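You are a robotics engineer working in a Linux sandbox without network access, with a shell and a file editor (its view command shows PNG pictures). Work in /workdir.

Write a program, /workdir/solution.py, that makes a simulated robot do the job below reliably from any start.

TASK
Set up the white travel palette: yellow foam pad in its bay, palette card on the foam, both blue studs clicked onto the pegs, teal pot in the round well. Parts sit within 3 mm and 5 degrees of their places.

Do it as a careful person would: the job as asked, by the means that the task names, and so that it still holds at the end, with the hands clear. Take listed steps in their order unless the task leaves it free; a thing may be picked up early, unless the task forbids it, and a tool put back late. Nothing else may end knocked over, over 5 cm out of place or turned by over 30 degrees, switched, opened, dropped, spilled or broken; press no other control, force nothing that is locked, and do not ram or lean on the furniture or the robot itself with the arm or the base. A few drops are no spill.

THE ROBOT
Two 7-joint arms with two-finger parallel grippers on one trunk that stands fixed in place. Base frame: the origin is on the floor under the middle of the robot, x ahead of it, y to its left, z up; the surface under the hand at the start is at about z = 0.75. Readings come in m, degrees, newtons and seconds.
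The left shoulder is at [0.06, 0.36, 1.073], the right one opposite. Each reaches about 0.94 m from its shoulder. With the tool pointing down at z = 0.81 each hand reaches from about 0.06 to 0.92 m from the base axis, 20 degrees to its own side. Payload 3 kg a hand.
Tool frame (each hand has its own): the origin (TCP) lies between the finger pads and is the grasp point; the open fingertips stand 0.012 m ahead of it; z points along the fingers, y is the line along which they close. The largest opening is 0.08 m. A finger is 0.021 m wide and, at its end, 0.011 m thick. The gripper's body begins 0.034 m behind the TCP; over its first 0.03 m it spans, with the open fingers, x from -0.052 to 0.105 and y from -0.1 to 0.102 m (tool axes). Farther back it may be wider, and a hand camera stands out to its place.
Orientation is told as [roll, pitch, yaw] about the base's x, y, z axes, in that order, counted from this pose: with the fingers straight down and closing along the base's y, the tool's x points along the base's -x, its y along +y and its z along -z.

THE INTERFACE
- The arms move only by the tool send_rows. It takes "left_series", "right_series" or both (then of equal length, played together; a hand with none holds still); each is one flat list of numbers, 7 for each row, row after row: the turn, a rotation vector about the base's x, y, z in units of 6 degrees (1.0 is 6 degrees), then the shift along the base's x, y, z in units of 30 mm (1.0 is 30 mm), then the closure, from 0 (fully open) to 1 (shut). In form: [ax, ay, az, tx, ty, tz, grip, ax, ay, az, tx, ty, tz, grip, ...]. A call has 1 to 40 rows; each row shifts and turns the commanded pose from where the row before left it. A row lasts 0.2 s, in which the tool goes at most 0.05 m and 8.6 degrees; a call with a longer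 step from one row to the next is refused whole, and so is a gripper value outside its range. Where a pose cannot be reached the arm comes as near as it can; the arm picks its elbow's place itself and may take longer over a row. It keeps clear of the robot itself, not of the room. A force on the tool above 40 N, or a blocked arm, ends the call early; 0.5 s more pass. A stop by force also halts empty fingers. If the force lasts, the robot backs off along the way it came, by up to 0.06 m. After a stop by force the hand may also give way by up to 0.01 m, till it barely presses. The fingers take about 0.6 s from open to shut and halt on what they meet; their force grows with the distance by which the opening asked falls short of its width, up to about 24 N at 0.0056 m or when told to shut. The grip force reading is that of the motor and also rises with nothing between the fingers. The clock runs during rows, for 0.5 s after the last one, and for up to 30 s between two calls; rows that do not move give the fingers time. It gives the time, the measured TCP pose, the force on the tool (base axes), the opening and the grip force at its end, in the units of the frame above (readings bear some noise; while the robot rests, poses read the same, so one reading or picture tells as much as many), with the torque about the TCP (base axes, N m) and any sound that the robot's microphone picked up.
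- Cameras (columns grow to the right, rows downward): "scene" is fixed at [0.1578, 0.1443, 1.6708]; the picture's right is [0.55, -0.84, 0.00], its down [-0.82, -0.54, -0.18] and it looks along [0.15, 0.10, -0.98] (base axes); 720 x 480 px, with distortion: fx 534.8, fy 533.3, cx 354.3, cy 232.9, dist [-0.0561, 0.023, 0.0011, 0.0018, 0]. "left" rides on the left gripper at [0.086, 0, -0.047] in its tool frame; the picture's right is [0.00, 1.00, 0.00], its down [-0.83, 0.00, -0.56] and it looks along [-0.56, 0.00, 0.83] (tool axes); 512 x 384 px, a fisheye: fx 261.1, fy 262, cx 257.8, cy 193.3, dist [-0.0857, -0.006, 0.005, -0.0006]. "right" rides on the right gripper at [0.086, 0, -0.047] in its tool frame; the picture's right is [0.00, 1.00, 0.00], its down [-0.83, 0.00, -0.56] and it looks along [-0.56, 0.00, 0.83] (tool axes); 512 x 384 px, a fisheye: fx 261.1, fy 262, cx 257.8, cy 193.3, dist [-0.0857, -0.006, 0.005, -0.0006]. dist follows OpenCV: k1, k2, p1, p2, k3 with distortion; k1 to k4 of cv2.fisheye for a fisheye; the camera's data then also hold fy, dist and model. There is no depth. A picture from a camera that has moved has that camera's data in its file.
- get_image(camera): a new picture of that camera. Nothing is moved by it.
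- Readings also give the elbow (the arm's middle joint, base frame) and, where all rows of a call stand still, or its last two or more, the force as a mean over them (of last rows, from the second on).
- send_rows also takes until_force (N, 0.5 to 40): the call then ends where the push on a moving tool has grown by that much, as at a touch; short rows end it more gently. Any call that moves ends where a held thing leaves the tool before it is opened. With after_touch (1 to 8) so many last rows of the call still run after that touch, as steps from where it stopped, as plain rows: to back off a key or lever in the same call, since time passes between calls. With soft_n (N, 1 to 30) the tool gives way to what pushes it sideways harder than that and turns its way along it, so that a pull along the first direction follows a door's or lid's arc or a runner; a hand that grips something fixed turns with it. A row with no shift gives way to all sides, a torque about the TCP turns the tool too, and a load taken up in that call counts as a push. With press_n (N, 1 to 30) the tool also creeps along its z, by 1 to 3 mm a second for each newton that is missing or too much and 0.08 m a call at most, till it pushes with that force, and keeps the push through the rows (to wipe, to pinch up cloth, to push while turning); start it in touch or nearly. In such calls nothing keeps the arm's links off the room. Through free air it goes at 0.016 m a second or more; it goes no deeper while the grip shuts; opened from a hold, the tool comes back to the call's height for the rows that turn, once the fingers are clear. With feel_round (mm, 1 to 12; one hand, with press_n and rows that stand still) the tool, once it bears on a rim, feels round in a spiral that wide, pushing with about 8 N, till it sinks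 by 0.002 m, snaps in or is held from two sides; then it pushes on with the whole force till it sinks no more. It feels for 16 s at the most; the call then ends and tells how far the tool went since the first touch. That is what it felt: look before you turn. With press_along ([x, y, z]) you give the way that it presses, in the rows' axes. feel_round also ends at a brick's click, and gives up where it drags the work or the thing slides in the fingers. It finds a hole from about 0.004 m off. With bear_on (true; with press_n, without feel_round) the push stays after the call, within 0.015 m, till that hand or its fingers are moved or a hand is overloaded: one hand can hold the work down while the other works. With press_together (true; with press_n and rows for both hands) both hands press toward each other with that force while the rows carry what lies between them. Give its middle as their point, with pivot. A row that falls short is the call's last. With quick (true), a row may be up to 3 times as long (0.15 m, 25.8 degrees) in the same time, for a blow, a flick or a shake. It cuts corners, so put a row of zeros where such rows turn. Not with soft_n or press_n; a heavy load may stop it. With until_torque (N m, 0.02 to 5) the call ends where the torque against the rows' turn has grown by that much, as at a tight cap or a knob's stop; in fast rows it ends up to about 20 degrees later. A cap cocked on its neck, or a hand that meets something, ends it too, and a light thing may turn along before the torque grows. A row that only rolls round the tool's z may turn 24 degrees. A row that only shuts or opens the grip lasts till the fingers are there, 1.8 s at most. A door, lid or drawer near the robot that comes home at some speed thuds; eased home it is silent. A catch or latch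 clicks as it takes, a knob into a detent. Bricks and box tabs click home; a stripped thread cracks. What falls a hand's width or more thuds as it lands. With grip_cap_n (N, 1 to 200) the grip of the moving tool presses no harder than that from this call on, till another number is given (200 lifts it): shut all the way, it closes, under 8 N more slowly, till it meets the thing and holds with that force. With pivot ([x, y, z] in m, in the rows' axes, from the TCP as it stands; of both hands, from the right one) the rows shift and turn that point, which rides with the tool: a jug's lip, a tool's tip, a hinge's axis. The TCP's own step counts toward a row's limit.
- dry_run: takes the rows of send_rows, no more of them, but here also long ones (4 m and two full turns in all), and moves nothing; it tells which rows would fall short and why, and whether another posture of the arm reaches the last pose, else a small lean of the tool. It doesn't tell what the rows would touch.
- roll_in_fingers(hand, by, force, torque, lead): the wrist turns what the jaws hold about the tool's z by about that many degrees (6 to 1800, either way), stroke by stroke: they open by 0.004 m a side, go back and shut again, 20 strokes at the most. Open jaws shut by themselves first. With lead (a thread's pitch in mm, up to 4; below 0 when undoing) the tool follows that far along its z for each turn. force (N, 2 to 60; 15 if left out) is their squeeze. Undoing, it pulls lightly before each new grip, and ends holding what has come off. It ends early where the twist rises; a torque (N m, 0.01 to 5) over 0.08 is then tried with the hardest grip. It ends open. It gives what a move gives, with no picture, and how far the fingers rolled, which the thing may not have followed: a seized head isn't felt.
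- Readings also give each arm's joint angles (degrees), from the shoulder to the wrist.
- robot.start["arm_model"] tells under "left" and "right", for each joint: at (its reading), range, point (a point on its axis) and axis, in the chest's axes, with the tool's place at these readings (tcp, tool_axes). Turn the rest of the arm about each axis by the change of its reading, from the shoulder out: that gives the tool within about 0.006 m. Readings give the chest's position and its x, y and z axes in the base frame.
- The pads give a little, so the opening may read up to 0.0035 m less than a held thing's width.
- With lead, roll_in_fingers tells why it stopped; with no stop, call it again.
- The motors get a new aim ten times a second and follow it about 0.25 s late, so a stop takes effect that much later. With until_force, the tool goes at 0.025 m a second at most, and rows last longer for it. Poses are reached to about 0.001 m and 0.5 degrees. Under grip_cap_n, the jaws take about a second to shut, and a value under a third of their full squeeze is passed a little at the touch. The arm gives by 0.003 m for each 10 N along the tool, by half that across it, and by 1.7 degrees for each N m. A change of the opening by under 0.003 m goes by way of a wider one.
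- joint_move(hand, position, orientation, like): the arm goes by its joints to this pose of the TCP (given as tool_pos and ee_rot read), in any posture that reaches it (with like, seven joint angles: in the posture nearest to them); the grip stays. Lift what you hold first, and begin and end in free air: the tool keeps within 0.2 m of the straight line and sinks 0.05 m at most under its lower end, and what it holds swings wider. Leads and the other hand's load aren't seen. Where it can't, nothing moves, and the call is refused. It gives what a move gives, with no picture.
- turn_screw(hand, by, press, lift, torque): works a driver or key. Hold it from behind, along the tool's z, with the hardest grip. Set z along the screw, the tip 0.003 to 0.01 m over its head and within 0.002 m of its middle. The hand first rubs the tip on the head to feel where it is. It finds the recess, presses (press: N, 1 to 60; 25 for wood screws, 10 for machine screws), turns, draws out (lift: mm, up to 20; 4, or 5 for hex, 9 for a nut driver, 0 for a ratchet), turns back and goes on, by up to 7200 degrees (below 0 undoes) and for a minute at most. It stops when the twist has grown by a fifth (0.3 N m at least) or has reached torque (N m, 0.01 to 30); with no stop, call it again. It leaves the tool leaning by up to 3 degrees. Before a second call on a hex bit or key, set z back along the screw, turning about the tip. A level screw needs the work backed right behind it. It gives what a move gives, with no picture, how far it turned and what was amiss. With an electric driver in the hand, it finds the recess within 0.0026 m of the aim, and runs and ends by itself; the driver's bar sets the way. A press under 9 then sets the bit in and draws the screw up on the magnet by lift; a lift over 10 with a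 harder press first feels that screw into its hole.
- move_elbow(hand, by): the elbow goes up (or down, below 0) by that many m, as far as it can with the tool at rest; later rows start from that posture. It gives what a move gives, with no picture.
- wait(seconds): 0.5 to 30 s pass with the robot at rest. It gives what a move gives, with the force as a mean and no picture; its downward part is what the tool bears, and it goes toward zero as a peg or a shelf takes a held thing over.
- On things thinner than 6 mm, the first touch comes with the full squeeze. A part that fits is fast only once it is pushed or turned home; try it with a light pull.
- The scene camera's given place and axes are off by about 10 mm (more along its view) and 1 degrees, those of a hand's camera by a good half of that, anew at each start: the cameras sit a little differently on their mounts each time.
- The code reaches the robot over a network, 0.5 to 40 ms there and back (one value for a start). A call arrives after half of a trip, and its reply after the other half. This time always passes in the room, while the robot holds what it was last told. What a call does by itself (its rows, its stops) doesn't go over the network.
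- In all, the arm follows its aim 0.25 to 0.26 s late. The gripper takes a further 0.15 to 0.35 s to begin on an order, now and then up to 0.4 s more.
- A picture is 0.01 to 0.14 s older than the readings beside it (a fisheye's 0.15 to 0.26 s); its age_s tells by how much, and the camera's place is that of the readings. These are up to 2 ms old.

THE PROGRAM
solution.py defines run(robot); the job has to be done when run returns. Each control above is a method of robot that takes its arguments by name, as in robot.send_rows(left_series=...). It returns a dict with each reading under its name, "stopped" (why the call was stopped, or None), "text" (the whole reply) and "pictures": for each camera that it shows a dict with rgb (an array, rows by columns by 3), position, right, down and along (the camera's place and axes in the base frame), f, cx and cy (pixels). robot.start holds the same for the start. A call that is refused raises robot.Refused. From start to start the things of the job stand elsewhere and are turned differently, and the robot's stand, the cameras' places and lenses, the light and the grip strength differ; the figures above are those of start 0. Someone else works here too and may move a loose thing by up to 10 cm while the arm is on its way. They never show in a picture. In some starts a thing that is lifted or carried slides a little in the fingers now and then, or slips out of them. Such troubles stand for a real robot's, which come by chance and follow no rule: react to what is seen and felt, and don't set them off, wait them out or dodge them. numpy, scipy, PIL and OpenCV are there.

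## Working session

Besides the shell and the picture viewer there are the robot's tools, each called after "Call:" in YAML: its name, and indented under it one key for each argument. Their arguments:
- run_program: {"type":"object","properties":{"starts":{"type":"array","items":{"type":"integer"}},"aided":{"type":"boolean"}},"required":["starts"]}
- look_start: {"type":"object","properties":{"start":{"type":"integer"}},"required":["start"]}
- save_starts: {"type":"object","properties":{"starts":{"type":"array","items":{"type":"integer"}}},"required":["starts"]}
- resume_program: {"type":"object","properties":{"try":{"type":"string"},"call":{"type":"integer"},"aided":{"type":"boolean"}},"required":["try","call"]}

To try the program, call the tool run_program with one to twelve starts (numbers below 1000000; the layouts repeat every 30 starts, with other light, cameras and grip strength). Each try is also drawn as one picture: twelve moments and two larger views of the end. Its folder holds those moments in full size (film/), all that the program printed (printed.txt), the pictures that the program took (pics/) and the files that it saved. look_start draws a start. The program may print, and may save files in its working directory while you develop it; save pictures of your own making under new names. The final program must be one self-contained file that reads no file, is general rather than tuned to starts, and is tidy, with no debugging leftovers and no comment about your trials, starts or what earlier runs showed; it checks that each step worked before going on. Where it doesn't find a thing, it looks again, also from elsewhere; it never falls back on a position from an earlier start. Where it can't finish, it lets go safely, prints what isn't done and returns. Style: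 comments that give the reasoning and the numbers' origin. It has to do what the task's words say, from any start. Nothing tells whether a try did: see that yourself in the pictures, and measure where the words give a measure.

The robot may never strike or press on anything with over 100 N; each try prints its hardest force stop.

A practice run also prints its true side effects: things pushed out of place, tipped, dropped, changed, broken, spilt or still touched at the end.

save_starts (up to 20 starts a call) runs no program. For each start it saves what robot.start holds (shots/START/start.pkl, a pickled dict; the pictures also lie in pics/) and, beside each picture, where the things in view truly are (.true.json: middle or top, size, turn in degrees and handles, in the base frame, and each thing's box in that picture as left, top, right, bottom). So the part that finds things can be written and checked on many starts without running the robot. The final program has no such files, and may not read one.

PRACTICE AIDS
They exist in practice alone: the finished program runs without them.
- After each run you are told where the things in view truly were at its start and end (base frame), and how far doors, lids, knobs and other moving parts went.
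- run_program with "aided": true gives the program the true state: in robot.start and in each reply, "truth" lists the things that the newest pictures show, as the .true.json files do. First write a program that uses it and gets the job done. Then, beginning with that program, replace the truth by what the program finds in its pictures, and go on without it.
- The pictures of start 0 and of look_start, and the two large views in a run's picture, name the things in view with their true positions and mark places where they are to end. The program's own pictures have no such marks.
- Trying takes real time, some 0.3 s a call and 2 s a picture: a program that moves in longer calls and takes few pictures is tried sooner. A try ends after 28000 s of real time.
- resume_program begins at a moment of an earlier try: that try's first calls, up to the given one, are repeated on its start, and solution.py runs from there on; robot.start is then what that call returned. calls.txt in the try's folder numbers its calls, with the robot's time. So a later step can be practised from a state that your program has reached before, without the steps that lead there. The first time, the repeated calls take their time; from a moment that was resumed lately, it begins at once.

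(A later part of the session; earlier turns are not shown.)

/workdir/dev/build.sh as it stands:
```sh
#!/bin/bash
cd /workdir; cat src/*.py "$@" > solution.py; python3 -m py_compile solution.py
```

Call:
run_program:
  starts: [1056,1057,1058,1059,1060,1061,1062,1063,1064,1065,1066,1067]

```text
start 1056: the program ran to its end; ended at 427 s after 211 calls; force stops 0; side effects: none; picture: runs/041_start1056/film.png
truly, at the start (base frame, m): travel palette middle [0.629, 0.164, 0.761], turned -88.0 degrees; yellow foam pad middle [0.768, 0.196, 0.754], turned 152.0 degrees; palette card middle [0.758, 0.207, 0.75], turned -72.0 degrees; teal water pot middle [0.759, 0.035, 0.765], turned 127.0 degrees; blue press stud middle [0.588, 0.387, 0.757], turned -173.0 degrees; blue press stud middle [0.626, 0.317, 0.757], turned 100.0 degrees; round battlement middle [0.49, 0.628, 0.749], turned 0.0 degrees; blue capped turret middle [0.414, 0.69, 0.761], turned 0.0 degrees; pad rest middle [0.7, 0.392, 0.757], turned -90.0 degrees; short castle wall middle [0.492, 0.728, 0.761], turned 94.0 degrees; gate pier middle [0.418, 0.76, 0.767], turned 7.0 degrees; castle base middle [0.24, 0.695, 0.752], turned 0.0 degrees
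truly, at the end (base frame, m): travel palette middle [0.629, 0.164, 0.761], turned -88.0 degrees; yellow foam pad middle [0.627, 0.186, 0.761], turned 92.0 degrees; palette card middle [0.628, 0.186, 0.764], turned -88.0 degrees; teal water pot middle [0.631, 0.085, 0.771], turned 121.0 degrees; blue press stud middle [0.625, 0.25, 0.772], turned 175.0 degrees; blue press stud middle [0.63, 0.122, 0.772], turned 95.0 degrees; pad rest middle [0.7, 0.392, 0.757], turned -90.0 degrees; model altar middle [0.915, 0.09, 0.766], turned -118.0 degrees; model barrel middle [0.878, -0.012, 0.77], turned -90.0 degrees; work mat middle [0.945, 0.01, 0.751], turned -90.0 degrees; model crate middle [0.9, -0.085, 0.767], turned -78.0 degrees; model tower middle [1.005, 0.105, 0.788], turned -90.0 degrees
truly, parts that move: top desk drawer unit drawer slides from 0 (shut) to 315 (open) mm: 0 at the start, 0 to 0 on the way, 0 at the end; second desk drawer unit drawer slides from 0 (shut) to 315 (open) mm: 0 at the start, 0 to 0 on the way, 0 at the end; third desk drawer unit drawer slides from 0 (shut) to 315 (open) mm: 0 at the start, 0 to 0 on the way, 0 at the end

start 1057: the program ran to its end; ended at 680 s after 313 calls; force stops 0; side effects: none; picture: runs/041_start1057/film.png
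truly, at the start (base frame, m): travel palette middle [0.697, 0.094, 0.761], turned -98.0 degrees; yellow foam pad middle [0.767, 0.313, 0.767], turned -176.0 degrees; palette card middle [0.799, 0.393, 0.758], turned -69.0 degrees; teal water pot middle [0.785, 0.119, 0.765], turned 112.0 degrees; blue press stud middle [0.691, 0.24, 0.757], turned 98.0 degrees; blue press stud middle [0.831, 0.013, 0.757], turned -137.0 degrees; model barrel middle [0.928, -0.062, 0.77], turned -90.0 degrees; model crate middle [0.95, -0.135, 0.767], turned -78.0 degrees; bottle cap middle [0.945, -0.315, 0.808], turned -82.0 degrees; round battlement middle [0.54, 0.578, 0.749], turned 0.0 degrees; light flesh paint bottle middle [0.945, -0.315, 0.784], turned -82.0 degrees; blue capped turret middle [0.464, 0.64, 0.761], turned 0.0 degrees; castle base middle [0.29, 0.645, 0.752], turned 0.0 degrees; model altar middle [0.965, 0.04, 0.766], turned -118.0 degrees; work mat middle [0.995, -0.04, 0.751], turned -90.0 degrees
truly, at the end (base frame, m): travel palette middle [0.697, 0.095, 0.761], turned -99.0 degrees; yellow foam pad middle [0.7, 0.117, 0.761], turned 81.0 degrees; palette card middle [0.7, 0.117, 0.764], turned -98.0 degrees; teal water pot middle [0.685, 0.017, 0.771], turned 103.0 degrees; blue press stud middle [0.71, 0.18, 0.772], turned 96.0 degrees; blue press stud middle [0.69, 0.053, 0.772], turned -172.0 degrees; pad rest middle [0.714, 0.347, 0.757], turned -89.0 degrees; model altar middle [0.965, 0.04, 0.766], turned -118.0 degrees; model barrel middle [0.928, -0.062, 0.77], turned -90.0 degrees; work mat middle [0.995, -0.04, 0.751], turned -90.0 degrees; model crate middle [0.95, -0.135, 0.767], turned -78.0 degrees; model tower middle [1.055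, 0.055, 0.788], turned -90.0 degrees; model wall middle [1.025, -0.038, 0.77], turned -66.0 degrees
truly, parts that move: top desk drawer unit drawer slides from 0 (shut) to 315 (open) mm: 0 at the start, 0 to 0 on the way, 0 at the end; second desk drawer unit drawer slides from 0 (shut) to 315 (open) mm: 0 at the start, 0 to 0 on the way, 0 at the end; third desk drawer unit drawer slides from 0 (shut) to 315 (open) mm: 0 at the start, 0 to 0 on the way, 0 at the end

start 1058: the program ran to its end; ended at 503 s after 239 calls; force stops 0; side effects: none; picture: runs/041_start1058/film.png
truly, at the start (base frame, m): travel palette middle [0.624, 0.167, 0.761], turned -88.0 degrees; yellow foam pad middle [0.811, 0.372, 0.761], turned -85.0 degrees; palette card middle [0.736, 0.142, 0.75], turned -119.0 degrees; teal water pot middle [0.578, -0.03, 0.765], turned -168.0 degrees; blue press stud middle [0.54, 0.241, 0.757], turned -32.0 degrees; blue press stud middle [0.745, 0.263, 0.757], turned 160.0 degrees; model barrel middle [0.828, -0.062, 0.77], turned -90.0 degrees; model crate middle [0.85, -0.135, 0.767], turned -78.0 degrees; bottle cap middle [0.845, -0.315, 0.808], turned -82.0 degrees; pad rest middle [0.65, 0.342, 0.757], turned -90.0 degrees; light flesh paint bottle middle [0.845, -0.315, 0.784], turned -82.0 degrees; round battlement middle [0.44, 0.578, 0.749], turned 0.0 degrees; model altar middle [0.865, 0.04, 0.766], turned -118.0 degrees; work mat middle [0.895, -0.04, 0.751], turned -90.0 degrees; model wall middle [0.925, -0.038, 0.77], turned -66.0 degrees
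truly, at the end (base frame, m): travel palette middle [0.623, 0.167, 0.761], turned -88.0 degrees; yellow foam pad middle [0.622, 0.189, 0.761], turned -88.0 degrees; palette card middle [0.622, 0.191, 0.764], turned -88.0 degrees; teal water pot middle [0.625, 0.088, 0.771], turned -159.0 degrees; blue press stud middle [0.621, 0.253, 0.772], turned -30.0 degrees; blue press stud middle [0.624, 0.125, 0.772], turned 154.0 degrees; pad rest middle [0.65, 0.342, 0.757], turned -90.0 degrees; model altar middle [0.865, 0.04, 0.766], turned -118.0 degrees; model barrel middle [0.828, -0.062, 0.77], turned -90.0 degrees; model tower middle [0.955, 0.055, 0.788], turned -90.0 degrees; work mat middle [0.895, -0.04, 0.751], turned -90.0 degrees; palette lid middle [0.94, 0.315, 0.756], turned -83.0 degrees; model wall middle [0.925, -0.038, 0.77], turned -66.0 degrees; model crate middle [0.85, -0.135, 0.767], turned -78.0 degrees
truly, parts that move: top desk drawer unit drawer slides from 0 (shut) to 315 (open) mm: 0 at the start, 0 to 0 on the way, 0 at the end; second desk drawer unit drawer slides from 0 (shut) to 315 (open) mm: 0 at the start, 0 to 0 on the way, 0 at the end; third desk drawer unit drawer slides from 0 (shut) to 315 (open) mm: 0 at the start, 0 to 0 on the way, 0 at the end

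start 1059: the program ran to its end; ended at 435 s after 236 calls; force stops 0; side effects: none; picture: runs/041_start1059/film.png
truly, at the start (base frame, m): travel palette middle [0.602, 0.209, 0.761], turned -82.0 degrees; yellow foam pad middle [0.703, 0.486, 0.767], turned 112.0 degrees; palette card middle [0.761, 0.423, 0.763], turned -168.0 degrees; teal water pot middle [0.73, 0.182, 0.765], turned 46.0 degrees; blue press stud middle [0.738, 0.311, 0.757], turned -12.0 degrees; blue press stud middle [0.657, 0.349, 0.757], turned 22.0 degrees; model barrel middle [0.828, 0.038, 0.77], turned -90.0 degrees; pad rest middle [0.655, 0.451, 0.757], turned -95.0 degrees; model crate middle [0.85, -0.035, 0.767], turned -78.0 degrees; model altar middle [0.865, 0.14, 0.766], turned -118.0 degrees; round battlement middle [0.44, 0.678, 0.749], turned 0.0 degrees; work mat middle [0.895, 0.06, 0.751], turned -90.0 degrees; bottle cap middle [0.845, -0.215, 0.808], turned -82.0 degrees; model wall middle [0.925, 0.062, 0.77], turned -66.0 degrees; light flesh paint bottle middle [0.845, -0.215, 0.784], turned -82.0 degrees; model pillar middle [0.96, -0.025, 0.779], turned -65.0 degrees
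truly, at the end (base frame, m): travel palette middle [0.601, 0.209, 0.761], turned -83.0 degrees; yellow foam pad middle [0.599, 0.232, 0.761], turned 97.0 degrees; palette card middle [0.598, 0.232, 0.764], turned 98.0 degrees; teal water pot middle [0.612, 0.132, 0.771], turned 39.0 degrees; blue press stud middle [0.607, 0.168, 0.772], turned -27.0 degrees; blue press stud middle [0.59, 0.295, 0.772], turned 14.0 degrees; pad rest middle [0.655, 0.451, 0.757], turned -95.0 degrees; model altar middle [0.865, 0.14, 0.766], turned -118.0 degrees; model barrel middle [0.828, 0.038, 0.77], turned -90.0 degrees; work mat middle [0.895, 0.06, 0.751], turned -90.0 degrees; model crate middle [0.85, -0.035, 0.767], turned -78.0 degrees; model tower middle [0.955, 0.155, 0.788], turned -90.0 degrees; model wall middle [0.925, 0.062, 0.77], turned -66.0 degrees; palette lid middle [0.902, 0.404, 0.756], turned -94.0 degrees
truly, parts that move: top desk drawer unit drawer slides from 0 (shut) to 315 (open) mm: 0 at the start, 0 to 0 on the way, 0 at the end; second desk drawer unit drawer slides from 0 (shut) to 315 (open) mm: 0 at the start, 0 to 0 on the way, 0 at the end; third desk drawer unit drawer slides from 0 (shut) to 315 (open) mm: 0 at the start, 0 to 0 on the way, 0 at the end

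start 1060: the program ran to its end; ended at 485 s after 234 calls; force stops 0; side effects: none; picture: runs/041_start1060/film.png
truly, at the start (base frame, m): travel palette middle [0.595, 0.191, 0.761], turned -91.0 degrees; yellow foam pad middle [0.826, 0.327, 0.765], turned -164.0 degrees; palette card middle [0.808, 0.219, 0.759], turned 173.0 degrees; teal water pot middle [0.684, 0.133, 0.765], turned 122.0 degrees; blue press stud middle [0.743, 0.119, 0.757], turned -159.0 degrees; blue press stud middle [0.58, 0.462, 0.757], turned -74.0 degrees; pad rest middle [0.65, 0.392, 0.757], turned -90.0 degrees; model barrel middle [0.828, -0.012, 0.77], turned -90.0 degrees; model crate middle [0.85, -0.085, 0.767], turned -78.0 degrees; bottle cap middle [0.845, -0.265, 0.808], turned -82.0 degrees; light flesh paint bottle middle [0.845, -0.265, 0.784], turned -82.0 degrees; round battlement middle [0.44, 0.628, 0.749], turned 0.0 degrees; model altar middle [0.865, 0.09, 0.766], turned -118.0 degrees; work mat middle [0.895, 0.01, 0.751], turned -90.0 degrees; model wall middle [0.925, 0.012, 0.77], turned -66.0 degrees; model pillar middle [0.96, -0.075, 0.779], turned -65.0 degrees
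truly, at the end (base frame, m): travel palette middle [0.595, 0.191, 0.761], turned -91.0 degrees; yellow foam pad middle [0.595, 0.214, 0.761], turned 89.0 degrees; palette card middle [0.595, 0.213, 0.764], turned 89.0 degrees; teal water pot middle [0.594, 0.112, 0.771], turned 114.0 degrees; blue press stud middle [0.594, 0.149, 0.772], turned -165.0 degrees; blue press stud middle [0.596, 0.277, 0.772], turned -82.0 degrees; pad rest middle [0.65, 0.392, 0.757], turned -90.0 degrees; model altar middle [0.865, 0.09, 0.766], turned -118.0 degrees; model barrel middle [0.828, -0.012, 0.77], turned -90.0 degrees; work mat middle [0.895, 0.01, 0.751], turned -90.0 degrees; model tower middle [0.955, 0.105, 0.788], turned -90.0 degrees; model crate middle [0.85, -0.085, 0.767], turned -78.0 degrees
truly, parts that move: second desk drawer unit drawer slides from 0 (shut) to 315 (open) mm: 0 at the start, 0 to 0 on the way, 0 at the end; top desk drawer unit drawer slides from 0 (shut) to 315 (open) mm: 0 at the start, 0 to 0 on the way, 0 at the end

start 1061: the program ran to its end; ended at 442 s after 219 calls; force stops 0; side effects: none; picture: runs/041_start1061/film.png
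truly, at the start (base frame, m): travel palette middle [0.585, 0.099, 0.761], turned -87.0 degrees; yellow foam pad middle [0.702, 0.302, 0.767], turned -71.0 degrees; palette card middle [0.816, 0.165, 0.762], turned -13.0 degrees; teal water pot middle [0.685, 0.101, 0.765], turned -176.0 degrees; blue press stud middle [0.702, 0.198, 0.757], turned -144.0 degrees; blue press stud middle [0.769, 0.355, 0.757], turned -96.0 degrees; pad rest middle [0.643, 0.325, 0.757], turned -115.0 degrees; model barrel middle [0.828, -0.062, 0.77], turned -90.0 degrees; round battlement middle [0.44, 0.578, 0.749], turned 0.0 degrees; model crate middle [0.85, -0.135, 0.767], turned -78.0 degrees; bottle cap middle [0.845, -0.315, 0.808], turned -82.0 degrees; light flesh paint bottle middle [0.845, -0.315, 0.784], turned -82.0 degrees; model altar middle [0.865, 0.04, 0.766], turned -118.0 degrees; work mat middle [0.895, -0.04, 0.751], turned -90.0 degrees; blue capped turret middle [0.364, 0.64, 0.761], turned 0.0 degrees
truly, at the end (base frame, m): travel palette middle [0.585, 0.099, 0.761], turned -87.0 degrees; yellow foam pad middle [0.584, 0.121, 0.761], turned -88.0 degrees; palette card middle [0.583, 0.121, 0.764], turned -87.0 degrees; teal water pot middle [0.588, 0.02, 0.771], turned 179.0 degrees; blue press stud middle [0.58, 0.185, 0.772], turned -140.0 degrees; blue press stud middle [0.587, 0.057, 0.772], turned -122.0 degrees; pad rest middle [0.643, 0.325, 0.757], turned -115.0 degrees; model altar middle [0.865, 0.04, 0.766], turned -118.0 degrees; model barrel middle [0.828, -0.062, 0.77], turned -90.0 degrees; work mat middle [0.895, -0.04, 0.751], turned -90.0 degrees; model crate middle [0.85, -0.135, 0.767], turned -78.0 degrees; model tower middle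 [0.955, 0.055, 0.788], turned -90.0 degrees; model wall middle [0.925, -0.038, 0.77], turned -66.0 degrees
truly, parts that move: second desk drawer unit drawer slides from 0 (shut) to 315 (open) mm: 0 at the start, 0 to 0 on the way, 0 at the end; third desk drawer unit drawer slides from 0 (shut) to 315 (open) mm: 0 at the start, 0 to 0 on the way, 0 at the end

start 1062: the program ran to its end; ended at 563 s after 284 calls; force stops 0; side effects: none; picture: runs/041_start1062/film.png
truly, at the start (base frame, m): travel palette middle [0.641, 0.167, 0.761], turned 82.0 degrees; yellow foam pad middle [0.819, 0.229, 0.76], turned 85.0 degrees; palette card middle [0.841, 0.285, 0.761], turned -177.0 degrees; teal water pot middle [0.775, 0.049, 0.765], turned 75.0 degrees; blue press stud middle [0.673, 0.305, 0.757], turned 113.0 degrees; blue press stud middle [0.779, 0.134, 0.757], turned 179.0 degrees; pad rest middle [0.7, 0.392, 0.757], turned -90.0 degrees; model barrel middle [0.878, -0.012, 0.77], turned -90.0 degrees; model crate middle [0.9, -0.085, 0.767], turned -78.0 degrees; round battlement middle [0.49, 0.628, 0.749], turned 0.0 degrees; model altar middle [0.915, 0.09, 0.766], turned -118.0 degrees; work mat middle [0.945, 0.01, 0.751], turned -90.0 degrees; bottle cap middle [0.895, -0.265, 0.808], turned -82.0 degrees; model wall middle [0.975, 0.012, 0.77], turned -66.0 degrees; blue capped turret middle [0.414, 0.69, 0.761], turned 0.0 degrees
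truly, at the end (base frame, m): travel palette middle [0.667, 0.101, 0.761], turned 83.0 degrees; yellow foam pad middle [0.665, 0.08, 0.761], turned 83.0 degrees; palette card middle [0.665, 0.079, 0.764], turned 83.0 degrees; teal water pot middle [0.678, 0.179, 0.771], turned 76.0 degrees; blue press stud middle [0.657, 0.016, 0.772], turned 99.0 degrees; blue press stud middle [0.673, 0.143, 0.772], turned 172.0 degrees; model barrel middle [0.878, -0.012, 0.77], turned -90.0 degrees; model altar middle [0.915, 0.09, 0.766], turned -118.0 degrees; pad rest middle [0.7, 0.392, 0.757], turned -90.0 degrees; model crate middle [0.9, -0.085, 0.767], turned -78.0 degrees; work mat middle [0.945, 0.01, 0.751], turned -90.0 degrees; model wall middle [0.975, 0.012, 0.77], turned -66.0 degrees; model tower middle [1.005, 0.105, 0.788], turned -90.0 degrees
truly, parts that move: second desk drawer unit drawer slides from 0 (shut) to 315 (open) mm: 0 at the start, 0 to 0 on the way, 0 at the end; third desk drawer unit drawer slides from 0 (shut) to 315 (open) mm: 0 at the start, 0 to 0 on the way, 0 at the end

start 1063: the program ran to its end; ended at 929 s after 401 calls; force stops 0; side effects: none; picture: runs/041_start1063/film.png
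truly, at the start (base frame, m): travel palette middle [0.656, 0.145, 0.761], turned -90.0 degrees; yellow foam pad middle [0.776, 0.279, 0.761], turned -107.0 degrees; palette card middle [0.841, 0.141, 0.759], turned 2.0 degrees; teal water pot middle [0.601, 0.31, 0.765], turned -155.0 degrees; blue press stud middle [0.572, 0.062, 0.757], turned 124.0 degrees; blue press stud middle [0.731, -0.025, 0.757], turned 63.0 degrees; pad rest middle [0.7, 0.342, 0.757], turned -90.0 degrees; round battlement middle [0.49, 0.578, 0.749], turned 0.0 degrees; model barrel middle [0.878, -0.062, 0.77], turned -90.0 degrees; model crate middle [0.9, -0.135, 0.767], turned -78.0 degrees; blue capped turret middle [0.414, 0.64, 0.761], turned 0.0 degrees; bottle cap middle [0.895, -0.315, 0.808], turned -82.0 degrees
truly, at the end (base frame, m): travel palette middle [0.656, 0.145, 0.761], turned -90.0 degrees; yellow foam pad middle [0.656, 0.167, 0.761], turned -90.0 degrees; palette card middle [0.656, 0.167, 0.764], turned -90.0 degrees; teal water pot middle [0.656, 0.067, 0.771], turned -165.0 degrees; blue press stud middle [0.656, 0.231, 0.772], turned 139.0 degrees; blue press stud middle [0.656, 0.103, 0.772], turned 63.0 degrees; pad rest middle [0.7, 0.342, 0.757], turned -90.0 degrees; model altar middle [0.922, 0.023, 0.766], turned -114.0 degrees; model barrel middle [0.89, -0.08, 0.77], turned -88.0 degrees; palette lid middle [0.953, 0.307, 0.756], turned -88.0 degrees; model tower middle [1.011, 0.044, 0.788], turned -86.0 degrees; work mat middle [0.957, -0.055, 0.751], turned -87.0 degrees
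truly, parts that move: top desk drawer unit drawer slides from 0 (shut) to 315 (open) mm: 0 at the start, 0 to 0 on the way, 0 at the end; second desk drawer unit drawer slides from 0 (shut) to 315 (open) mm: 0 at the start, 0 to 0 on the way, 0 at the end; third desk drawer unit drawer slides from 0 (shut) to 315 (open) mm: 0 at the start, 0 to 0 on the way, 0 at the end

start 1064: the program ran to its end; ended at 739 s after 376 calls; force stops 0; side effects: none; picture: runs/041_start1064/film.png
truly, at the start (base frame, m): travel palette middle [0.64, 0.186, 0.761], turned -95.0 degrees; yellow foam pad middle [0.805, 0.362, 0.761], turned 169.0 degrees; palette card middle [0.733, 0.486, 0.758], turned 46.0 degrees; teal water pot middle [0.78, 0.271, 0.765], turned -128.0 degrees; blue press stud middle [0.558, 0.38, 0.757], turned -26.0 degrees; blue press stud middle [0.778, 0.188, 0.757], turned 105.0 degrees; round battlement middle [0.44, 0.628, 0.749], turned 0.0 degrees; blue capped turret middle [0.364, 0.69, 0.761], turned 0.0 degrees; pad rest middle [0.663, 0.394, 0.757], turned -85.0 degrees; model barrel middle [0.828, -0.012, 0.77], turned -90.0 degrees; short castle wall middle [0.442, 0.728, 0.761], turned 94.0 degrees; model crate middle [0.85, -0.085, 0.767], turned -78.0 degrees; gate pier middle [0.368, 0.76, 0.767], turned 7.0 degrees; model altar middle [0.865, 0.09, 0.766], turned -118.0 degrees; bottle cap middle [0.845, -0.265, 0.808], turned -82.0 degrees; work mat middle [0.895, 0.01, 0.751], turned -90.0 degrees
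truly, at the end (base frame, m): travel palette middle [0.64, 0.186, 0.761], turned -95.0 degrees; yellow foam pad middle [0.642, 0.208, 0.761], turned 85.0 degrees; palette card middle [0.641, 0.208, 0.764], turned -95.0 degrees; teal water pot middle [0.633, 0.108, 0.771], turned 111.0 degrees; blue press stud middle [0.648, 0.272, 0.772], turned -33.0 degrees; blue press stud middle [0.636, 0.145, 0.772], turned 100.0 degrees; pad rest middle [0.663, 0.394, 0.757], turned -85.0 degrees; model altar middle [0.865, 0.09, 0.766], turned -118.0 degrees; model barrel middle [0.828, -0.012, 0.77], turned -90.0 degrees; model tower middle [0.955, 0.105, 0.788], turned -90.0 degrees; work mat middle [0.895, 0.01, 0.751], turned -90.0 degrees; model wall middle [0.925, 0.012, 0.77], turned -66.0 degrees; model crate middle [0.85, -0.085, 0.767], turned -78.0 degrees; palette lid middle [0.937, 0.362, 0.756], turned -91.0 degrees
truly, parts that move: third desk drawer unit drawer slides from 0 (shut) to 315 (open) mm: 0 at the start, 0 to 0 on the way, 0 at the end; top desk drawer unit drawer slides from 0 (shut) to 315 (open) mm: 0 at the start, 0 to 0 on the way, 0 at the end; second desk drawer unit drawer slides from 0 (shut) to 315 (open) mm: 0 at the start, 0 to 0 on the way, 0 at the end

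start 1065: the program ran to its end; ended at 709 s after 349 calls; force stops 0; side effects: none; picture: runs/041_start1065/film.png
truly, at the start (base frame, m): travel palette middle [0.642, 0.182, 0.761], turned 93.0 degrees; yellow foam pad middle [0.76, 0.35, 0.768], turned 94.0 degrees; palette card middle [0.761, 0.369, 0.764], turned 59.0 degrees; teal water pot middle [0.754, 0.154, 0.765], turned -95.0 degrees; blue press stud middle [0.788, 0.24, 0.757], turned -8.0 degrees; blue press stud middle [0.738, 0.023, 0.757], turned -135.0 degrees; model barrel middle [0.878, -0.012, 0.77], turned -90.0 degrees; model crate middle [0.9, -0.085, 0.767], turned -78.0 degrees; model altar middle [0.915, 0.09, 0.766], turned -118.0 degrees; bottle cap middle [0.895, -0.265, 0.808], turned -82.0 degrees; work mat middle [0.945, 0.01, 0.751], turned -90.0 degrees; model wall middle [0.975, 0.012, 0.77], turned -66.0 degrees; light flesh paint bottle middle [0.895, -0.265, 0.784], turned -82.0 degrees; model pillar middle [1.01, -0.075, 0.779], turned -65.0 degrees; model tower middle [1.005, 0.105, 0.788], turned -90.0 degrees; round battlement middle [0.49, 0.628, 0.749], turned 0.0 degrees
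truly, at the end (base frame, m): travel palette middle [0.643, 0.182, 0.761], turned 93.0 degrees; yellow foam pad middle [0.644, 0.16, 0.761], turned 93.0 degrees; palette card middle [0.643, 0.16, 0.764], turned 94.0 degrees; teal water pot middle [0.639, 0.261, 0.771], turned -92.0 degrees; blue press stud middle [0.647, 0.096, 0.772], turned -13.0 degrees; blue press stud middle [0.641, 0.224, 0.772], turned -116.0 degrees; pad rest middle [0.7, 0.392, 0.757], turned -90.0 degrees; model altar middle [0.915, 0.09, 0.766], turned -118.0 degrees; model barrel middle [0.878, -0.012, 0.77], turned -90.0 degrees; work mat middle [0.945, 0.01, 0.751], turned -90.0 degrees; palette lid middle [0.95, 0.365, 0.756], turned -89.0 degrees; model tower middle [1.005, 0.105, 0.788], turned -90.0 degrees; model crate middle [0.9, -0.085, 0.767], turned -78.0 degrees
truly, parts that move: second desk drawer unit drawer slides from 0 (shut) to 315 (open) mm: 0 at the start, 0 to 0 on the way, 0 at the end; third desk drawer unit drawer slides from 0 (shut) to 315 (open) mm: 0 at the start, 0 to 0 on the way, 0 at the end

start 1066: the program ran to its end; ended at 977 s after 398 calls; force stops 0; side effects: none; picture: runs/041_start1066/film.png
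truly, at the start (base frame, m): travel palette middle [0.642, 0.147, 0.761], turned -90.0 degrees; yellow foam pad middle [0.718, 0.336, 0.767], turned -14.0 degrees; palette card middle [0.833, 0.365, 0.758], turned -93.0 degrees; teal water pot middle [0.776, 0.23, 0.765], turned -139.0 degrees; blue press stud middle [0.623, 0.38, 0.757], turned -136.0 degrees; blue press stud middle [0.732, 0.059, 0.757], turned -120.0 degrees; model barrel middle [0.878, -0.062, 0.77], turned -90.0 degrees; round battlement middle [0.49, 0.578, 0.749], turned 0.0 degrees; pad rest middle [0.723, 0.367, 0.757], turned -92.0 degrees; model crate middle [0.9, -0.135, 0.767], turned -78.0 degrees; blue capped turret middle [0.414, 0.64, 0.761], turned 0.0 degrees; model altar middle [0.915, 0.04, 0.766], turned -118.0 degrees; short castle wall middle [0.492, 0.678, 0.761], turned 94.0 degrees; work mat middle [0.945, -0.04, 0.751], turned -90.0 degrees; gate pier middle [0.418, 0.71, 0.767], turned 7.0 degrees
truly, at the end (base frame, m): travel palette middle [0.642, 0.147, 0.761], turned -90.0 degrees; yellow foam pad middle [0.642, 0.169, 0.761], turned -90.0 degrees; palette card middle [0.641, 0.169, 0.764], turned -90.0 degrees; teal water pot middle [0.642, 0.067, 0.771], turned -147.0 degrees; blue press stud middle [0.642, 0.233, 0.772], turned -150.0 degrees; blue press stud middle [0.642, 0.105, 0.772], turned -128.0 degrees; pad rest middle [0.718, 0.368, 0.757], turned -94.0 degrees; model altar middle [0.915, 0.04, 0.766], turned -118.0 degrees; model barrel middle [0.878, -0.062, 0.77], turned -90.0 degrees; palette lid middle [0.96, 0.306, 0.756], turned -84.0 degrees; work mat middle [0.945, -0.04, 0.751], turned -90.0 degrees; model tower middle [1.005, 0.055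, 0.788], turned -90.0 degrees
truly, parts that move: top desk drawer unit drawer slides from 0 (shut) to 315 (open) mm: 0 at the start, 0 to 0 on the way, 0 at the end; second desk drawer unit drawer slides from 0 (shut) to 315 (open) mm: 0 at the start, 0 to 0 on the way, 0 at the end; third desk drawer unit drawer slides from 0 (shut) to 315 (open) mm: 0 at the start, 0 to 0 on the way, 0 at the end

start 1067: the program ran to its end; ended at 443 s after 220 calls; force stops 0; side effects: none; picture: runs/041_start1067/film.png
truly, at the start (base frame, m): travel palette middle [0.372, 0.079, 0.761], turned -83.0 degrees; yellow foam pad middle [0.407, 0.289, 0.761], turned 152.0 degrees; palette card middle [0.567, 0.263, 0.762], turned -37.0 degrees; teal water pot middle [0.476, 0.11, 0.765], turned 134.0 degrees; blue press stud middle [0.289, 0.133, 0.757], turned 60.0 degrees; blue press stud middle [0.416, -0.06, 0.757], turned 61.0 degrees; model barrel middle [0.578, -0.062, 0.77], turned -90.0 degrees; model crate middle [0.6, -0.135, 0.767], turned -78.0 degrees; model altar middle [0.615, 0.04, 0.766], turned -118.0 degrees; pad rest middle [0.406, 0.364, 0.757], turned -100.0 degrees; work mat middle [0.645, -0.04, 0.751], turned -90.0 degrees; model wall middle [0.675, -0.038, 0.77], turned -66.0 degrees; model pillar middle [0.71, -0.125, 0.779], turned -65.0 degrees; palette lid middle [0.665, 0.281, 0.756], turned -93.0 degrees; bottle cap middle [0.595, -0.315, 0.808], turned -82.0 degrees; model tower middle [0.705, 0.055, 0.788], turned -90.0 degrees
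truly, at the end (base frame, m): travel palette middle [0.372, 0.079, 0.761], turned -83.0 degrees; yellow foam pad middle [0.369, 0.101, 0.761], turned 98.0 degrees; palette card middle [0.369, 0.1, 0.764], turned -83.0 degrees; teal water pot middle [0.382, 0.001, 0.771], turned 126.0 degrees; blue press stud middle [0.361, 0.164, 0.772], turned 67.0 degrees; blue press stud middle [0.377, 0.037, 0.772], turned 61.0 degrees; model altar middle [0.615, 0.04, 0.766], turned -118.0 degrees; model barrel middle [0.578, -0.062, 0.77], turned -90.0 degrees; bottle cap middle [0.595, -0.315, 0.808], turned -82.0 degrees; pad rest middle [0.406, 0.364, 0.757], turned -100.0 degrees; light flesh paint bottle middle [0.595, -0.315, 0.784], turned -82.0 degrees; work mat middle [0.645, -0.04, 0.751], turned -90.0 degrees; model crate middle [0.6, -0.135, 0.767], turned -78.0 degrees; model tower middle [0.705, 0.055, 0.788], turned -90.0 degrees; model wall middle [0.675, -0.038, 0.77], turned -66.0 degrees; palette lid middle [0.665, 0.281, 0.756], turned -93.0 degrees
truly, parts that move: top desk drawer unit drawer slides from 0 (shut) to 315 (open) mm: 0 at the start, 0 to 0 on the way, 0 at the end; second desk drawer unit drawer slides from 0 (shut) to 315 (open) mm: 0 at the start, 0 to 0 on the way, 0 at the end
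```

```bash
cd /workdir && cat dev/judge.py | head -30 && python3 dev/judge.py <<'EOF'
1056 629 164 -88 627 186 92 628 186 -88 631 85 625 250 630 122
1057 697 95 -99 700 117 81 700 117 -98 685 17 710 180 690 53
1058 623 167 -88 622 189 -88 622 191 -88 625 88 621 253 624 125
1059 601 209 -83 599 232 97 598 232 98 612 132 607 168 590 295
1060 595 191 -91 595 214 89 595 213 89 594 112 594 149 596 277
1061 585 99 -87 584 121 -88 583 121 -87 588 20 580 185 587 57
1062 667 101 83 665 80 83 665 79 83 678 179 657 16 673 143
1063 656 145 -90 656 167 -90 656 167 -90 656 67 656 231 656 103
1064 640 186 -95 642 208 85 641 208 -95 633 108 648 272 636 145
1065 643 182 93 644 160 93 643 160 94 639 261 647 96 641 224
1066 642 147 -90 642 169 -90 641 169 -90 642 67 642 233 642 105
1067 372 79 -83 369 101 98 369 100 -83 382 1 361 164 377 37
EOF
for s in 1056 1057 1058 1059 1060 1061 1062 1063 1064 1065 1066 1067; do echo "$s: $(cat runs/041_start$s/printed.txt | head -3)"; done; ls runs/041_start1063; head -5 runs/041_start1063/calls.txt
```

```text
# lines: start pal(x y yaw) foam(x y yaw) card(x y yaw) pot(x y) stud(x y) stud(x y), in mm
import sys,numpy as np
for l in sys.stdin:
    if not l.strip(): continue
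    n,*v=map(float,l.split()); p=np.array(v[:2]); u=np.array([np.cos(np.radians(v[2])),np.sin(np.radians(v[2]))])
    e=lambda q,s:min(np.linalg.norm(np.array(q)-p-k*u) for k in s); a=lambda y:abs((y-v[2]+90)%180-90)
    print(int(n),'foam %.1f/%d card %.1f/%d pot %.1f studs %.1f %.1f'%(e(v[3:5],[-22.3]),a(v[5]),e(v[6:8],[-22.3]),a(v[8]),e(v[9:11],[78.7]),e(v[11:13],[-86.8,42.2]),e(v[13:15],[-86.8,42.2])))
1056 foam 1.3/0 card 0.4/0 pot 0.8 studs 1.2 0.5
1057 foam 0.5/0 card 0.5/1 pot 0.4 studs 0.9 0.5
1058 foam 0.4/0 card 1.7/0 pot 0.8 studs 1.3 0.5
1059 foam 1.1/0 card 0.9/1 pot 1.8 studs 1.2 0.4
1060 foam 0.8/0 card 0.5/0 pot 0.5 studs 0.3 0.9
1061 foam 0.3/1 card 0.9/0 pot 1.2 studs 0.8 0.3
1062 foam 1.3/0 card 0.7/0 pot 1.4 studs 1.3 0.9
1063 foam 0.3/0 card 0.3/0 pot 0.7 studs 0.8 0.2
1064 foam 0.2/0 card 1.0/0 pot 0.4 studs 0.6 1.1
1065 foam 0.3/0 card 1.2/1 pot 0.4 studs 0.9 0.3
1066 foam 0.3/0 card 1.0/0 pot 1.3 studs 0.8 0.2
1067 foam 0.3/1 card 1.2/0 pot 0.4 studs 1.2 0.2
1056: 
1057: 
1058: 
1059: 
1060: 
1061: 
1062: 
1063: 
1064: 
1065: 
1066: 
1067: 
calls.txt
film
film.png
pics
printed.txt
solution.py
1 2.6 s send_rows
2 4.9 s send_rows
3 4.9 s get_image
4 8.9 s send_rows
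5 8.9 s get_image
```

View /workdir/runs/041_start1063/film.png

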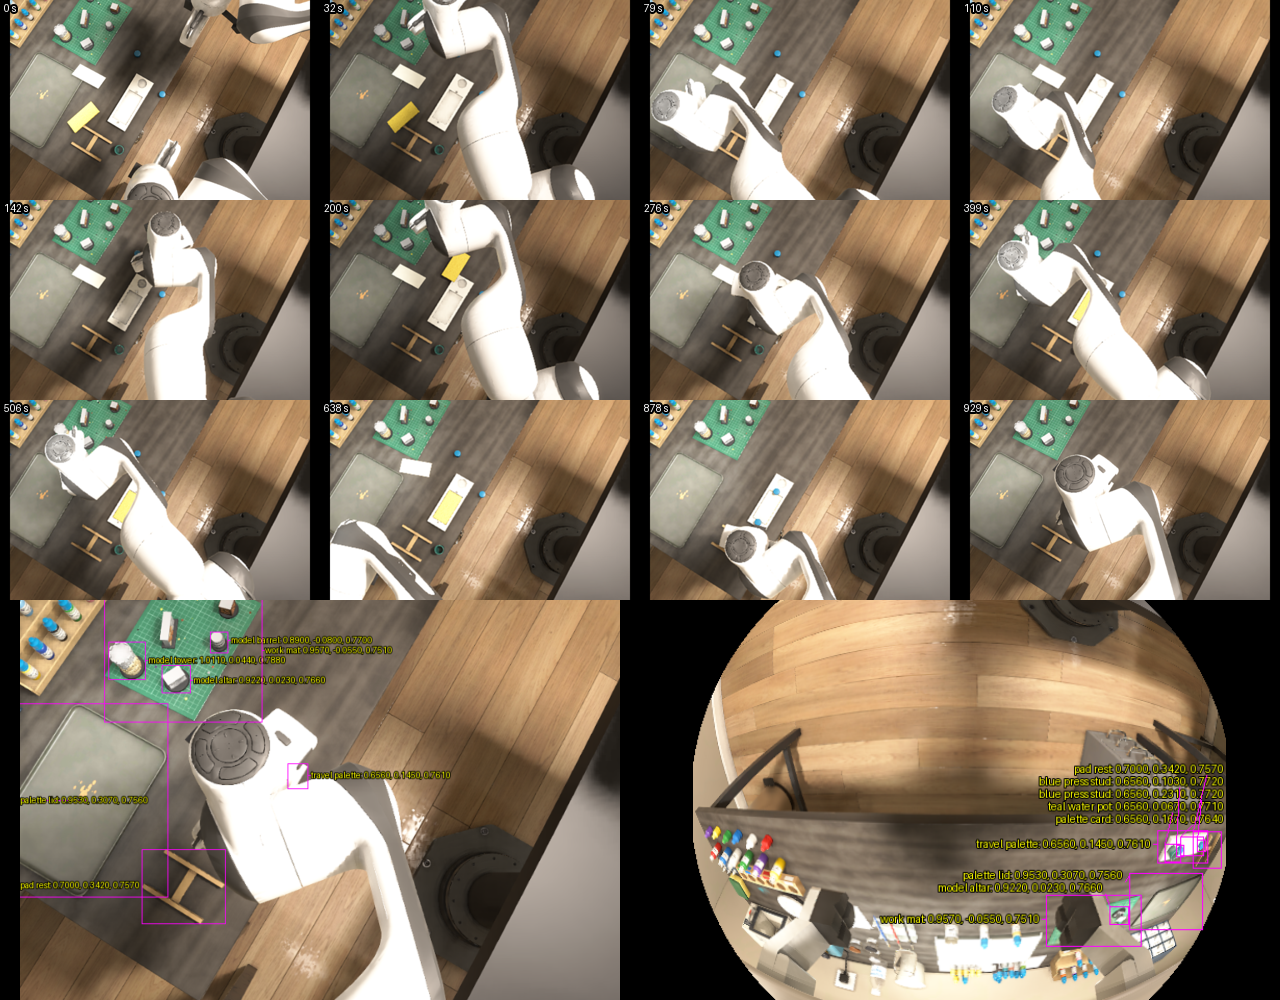

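```bash
cd /workdir && cp solution.py dev/solution_041.py && dev/build.sh dev/log.py && wc -l solution.py
```

```text
1809 solution.py
```

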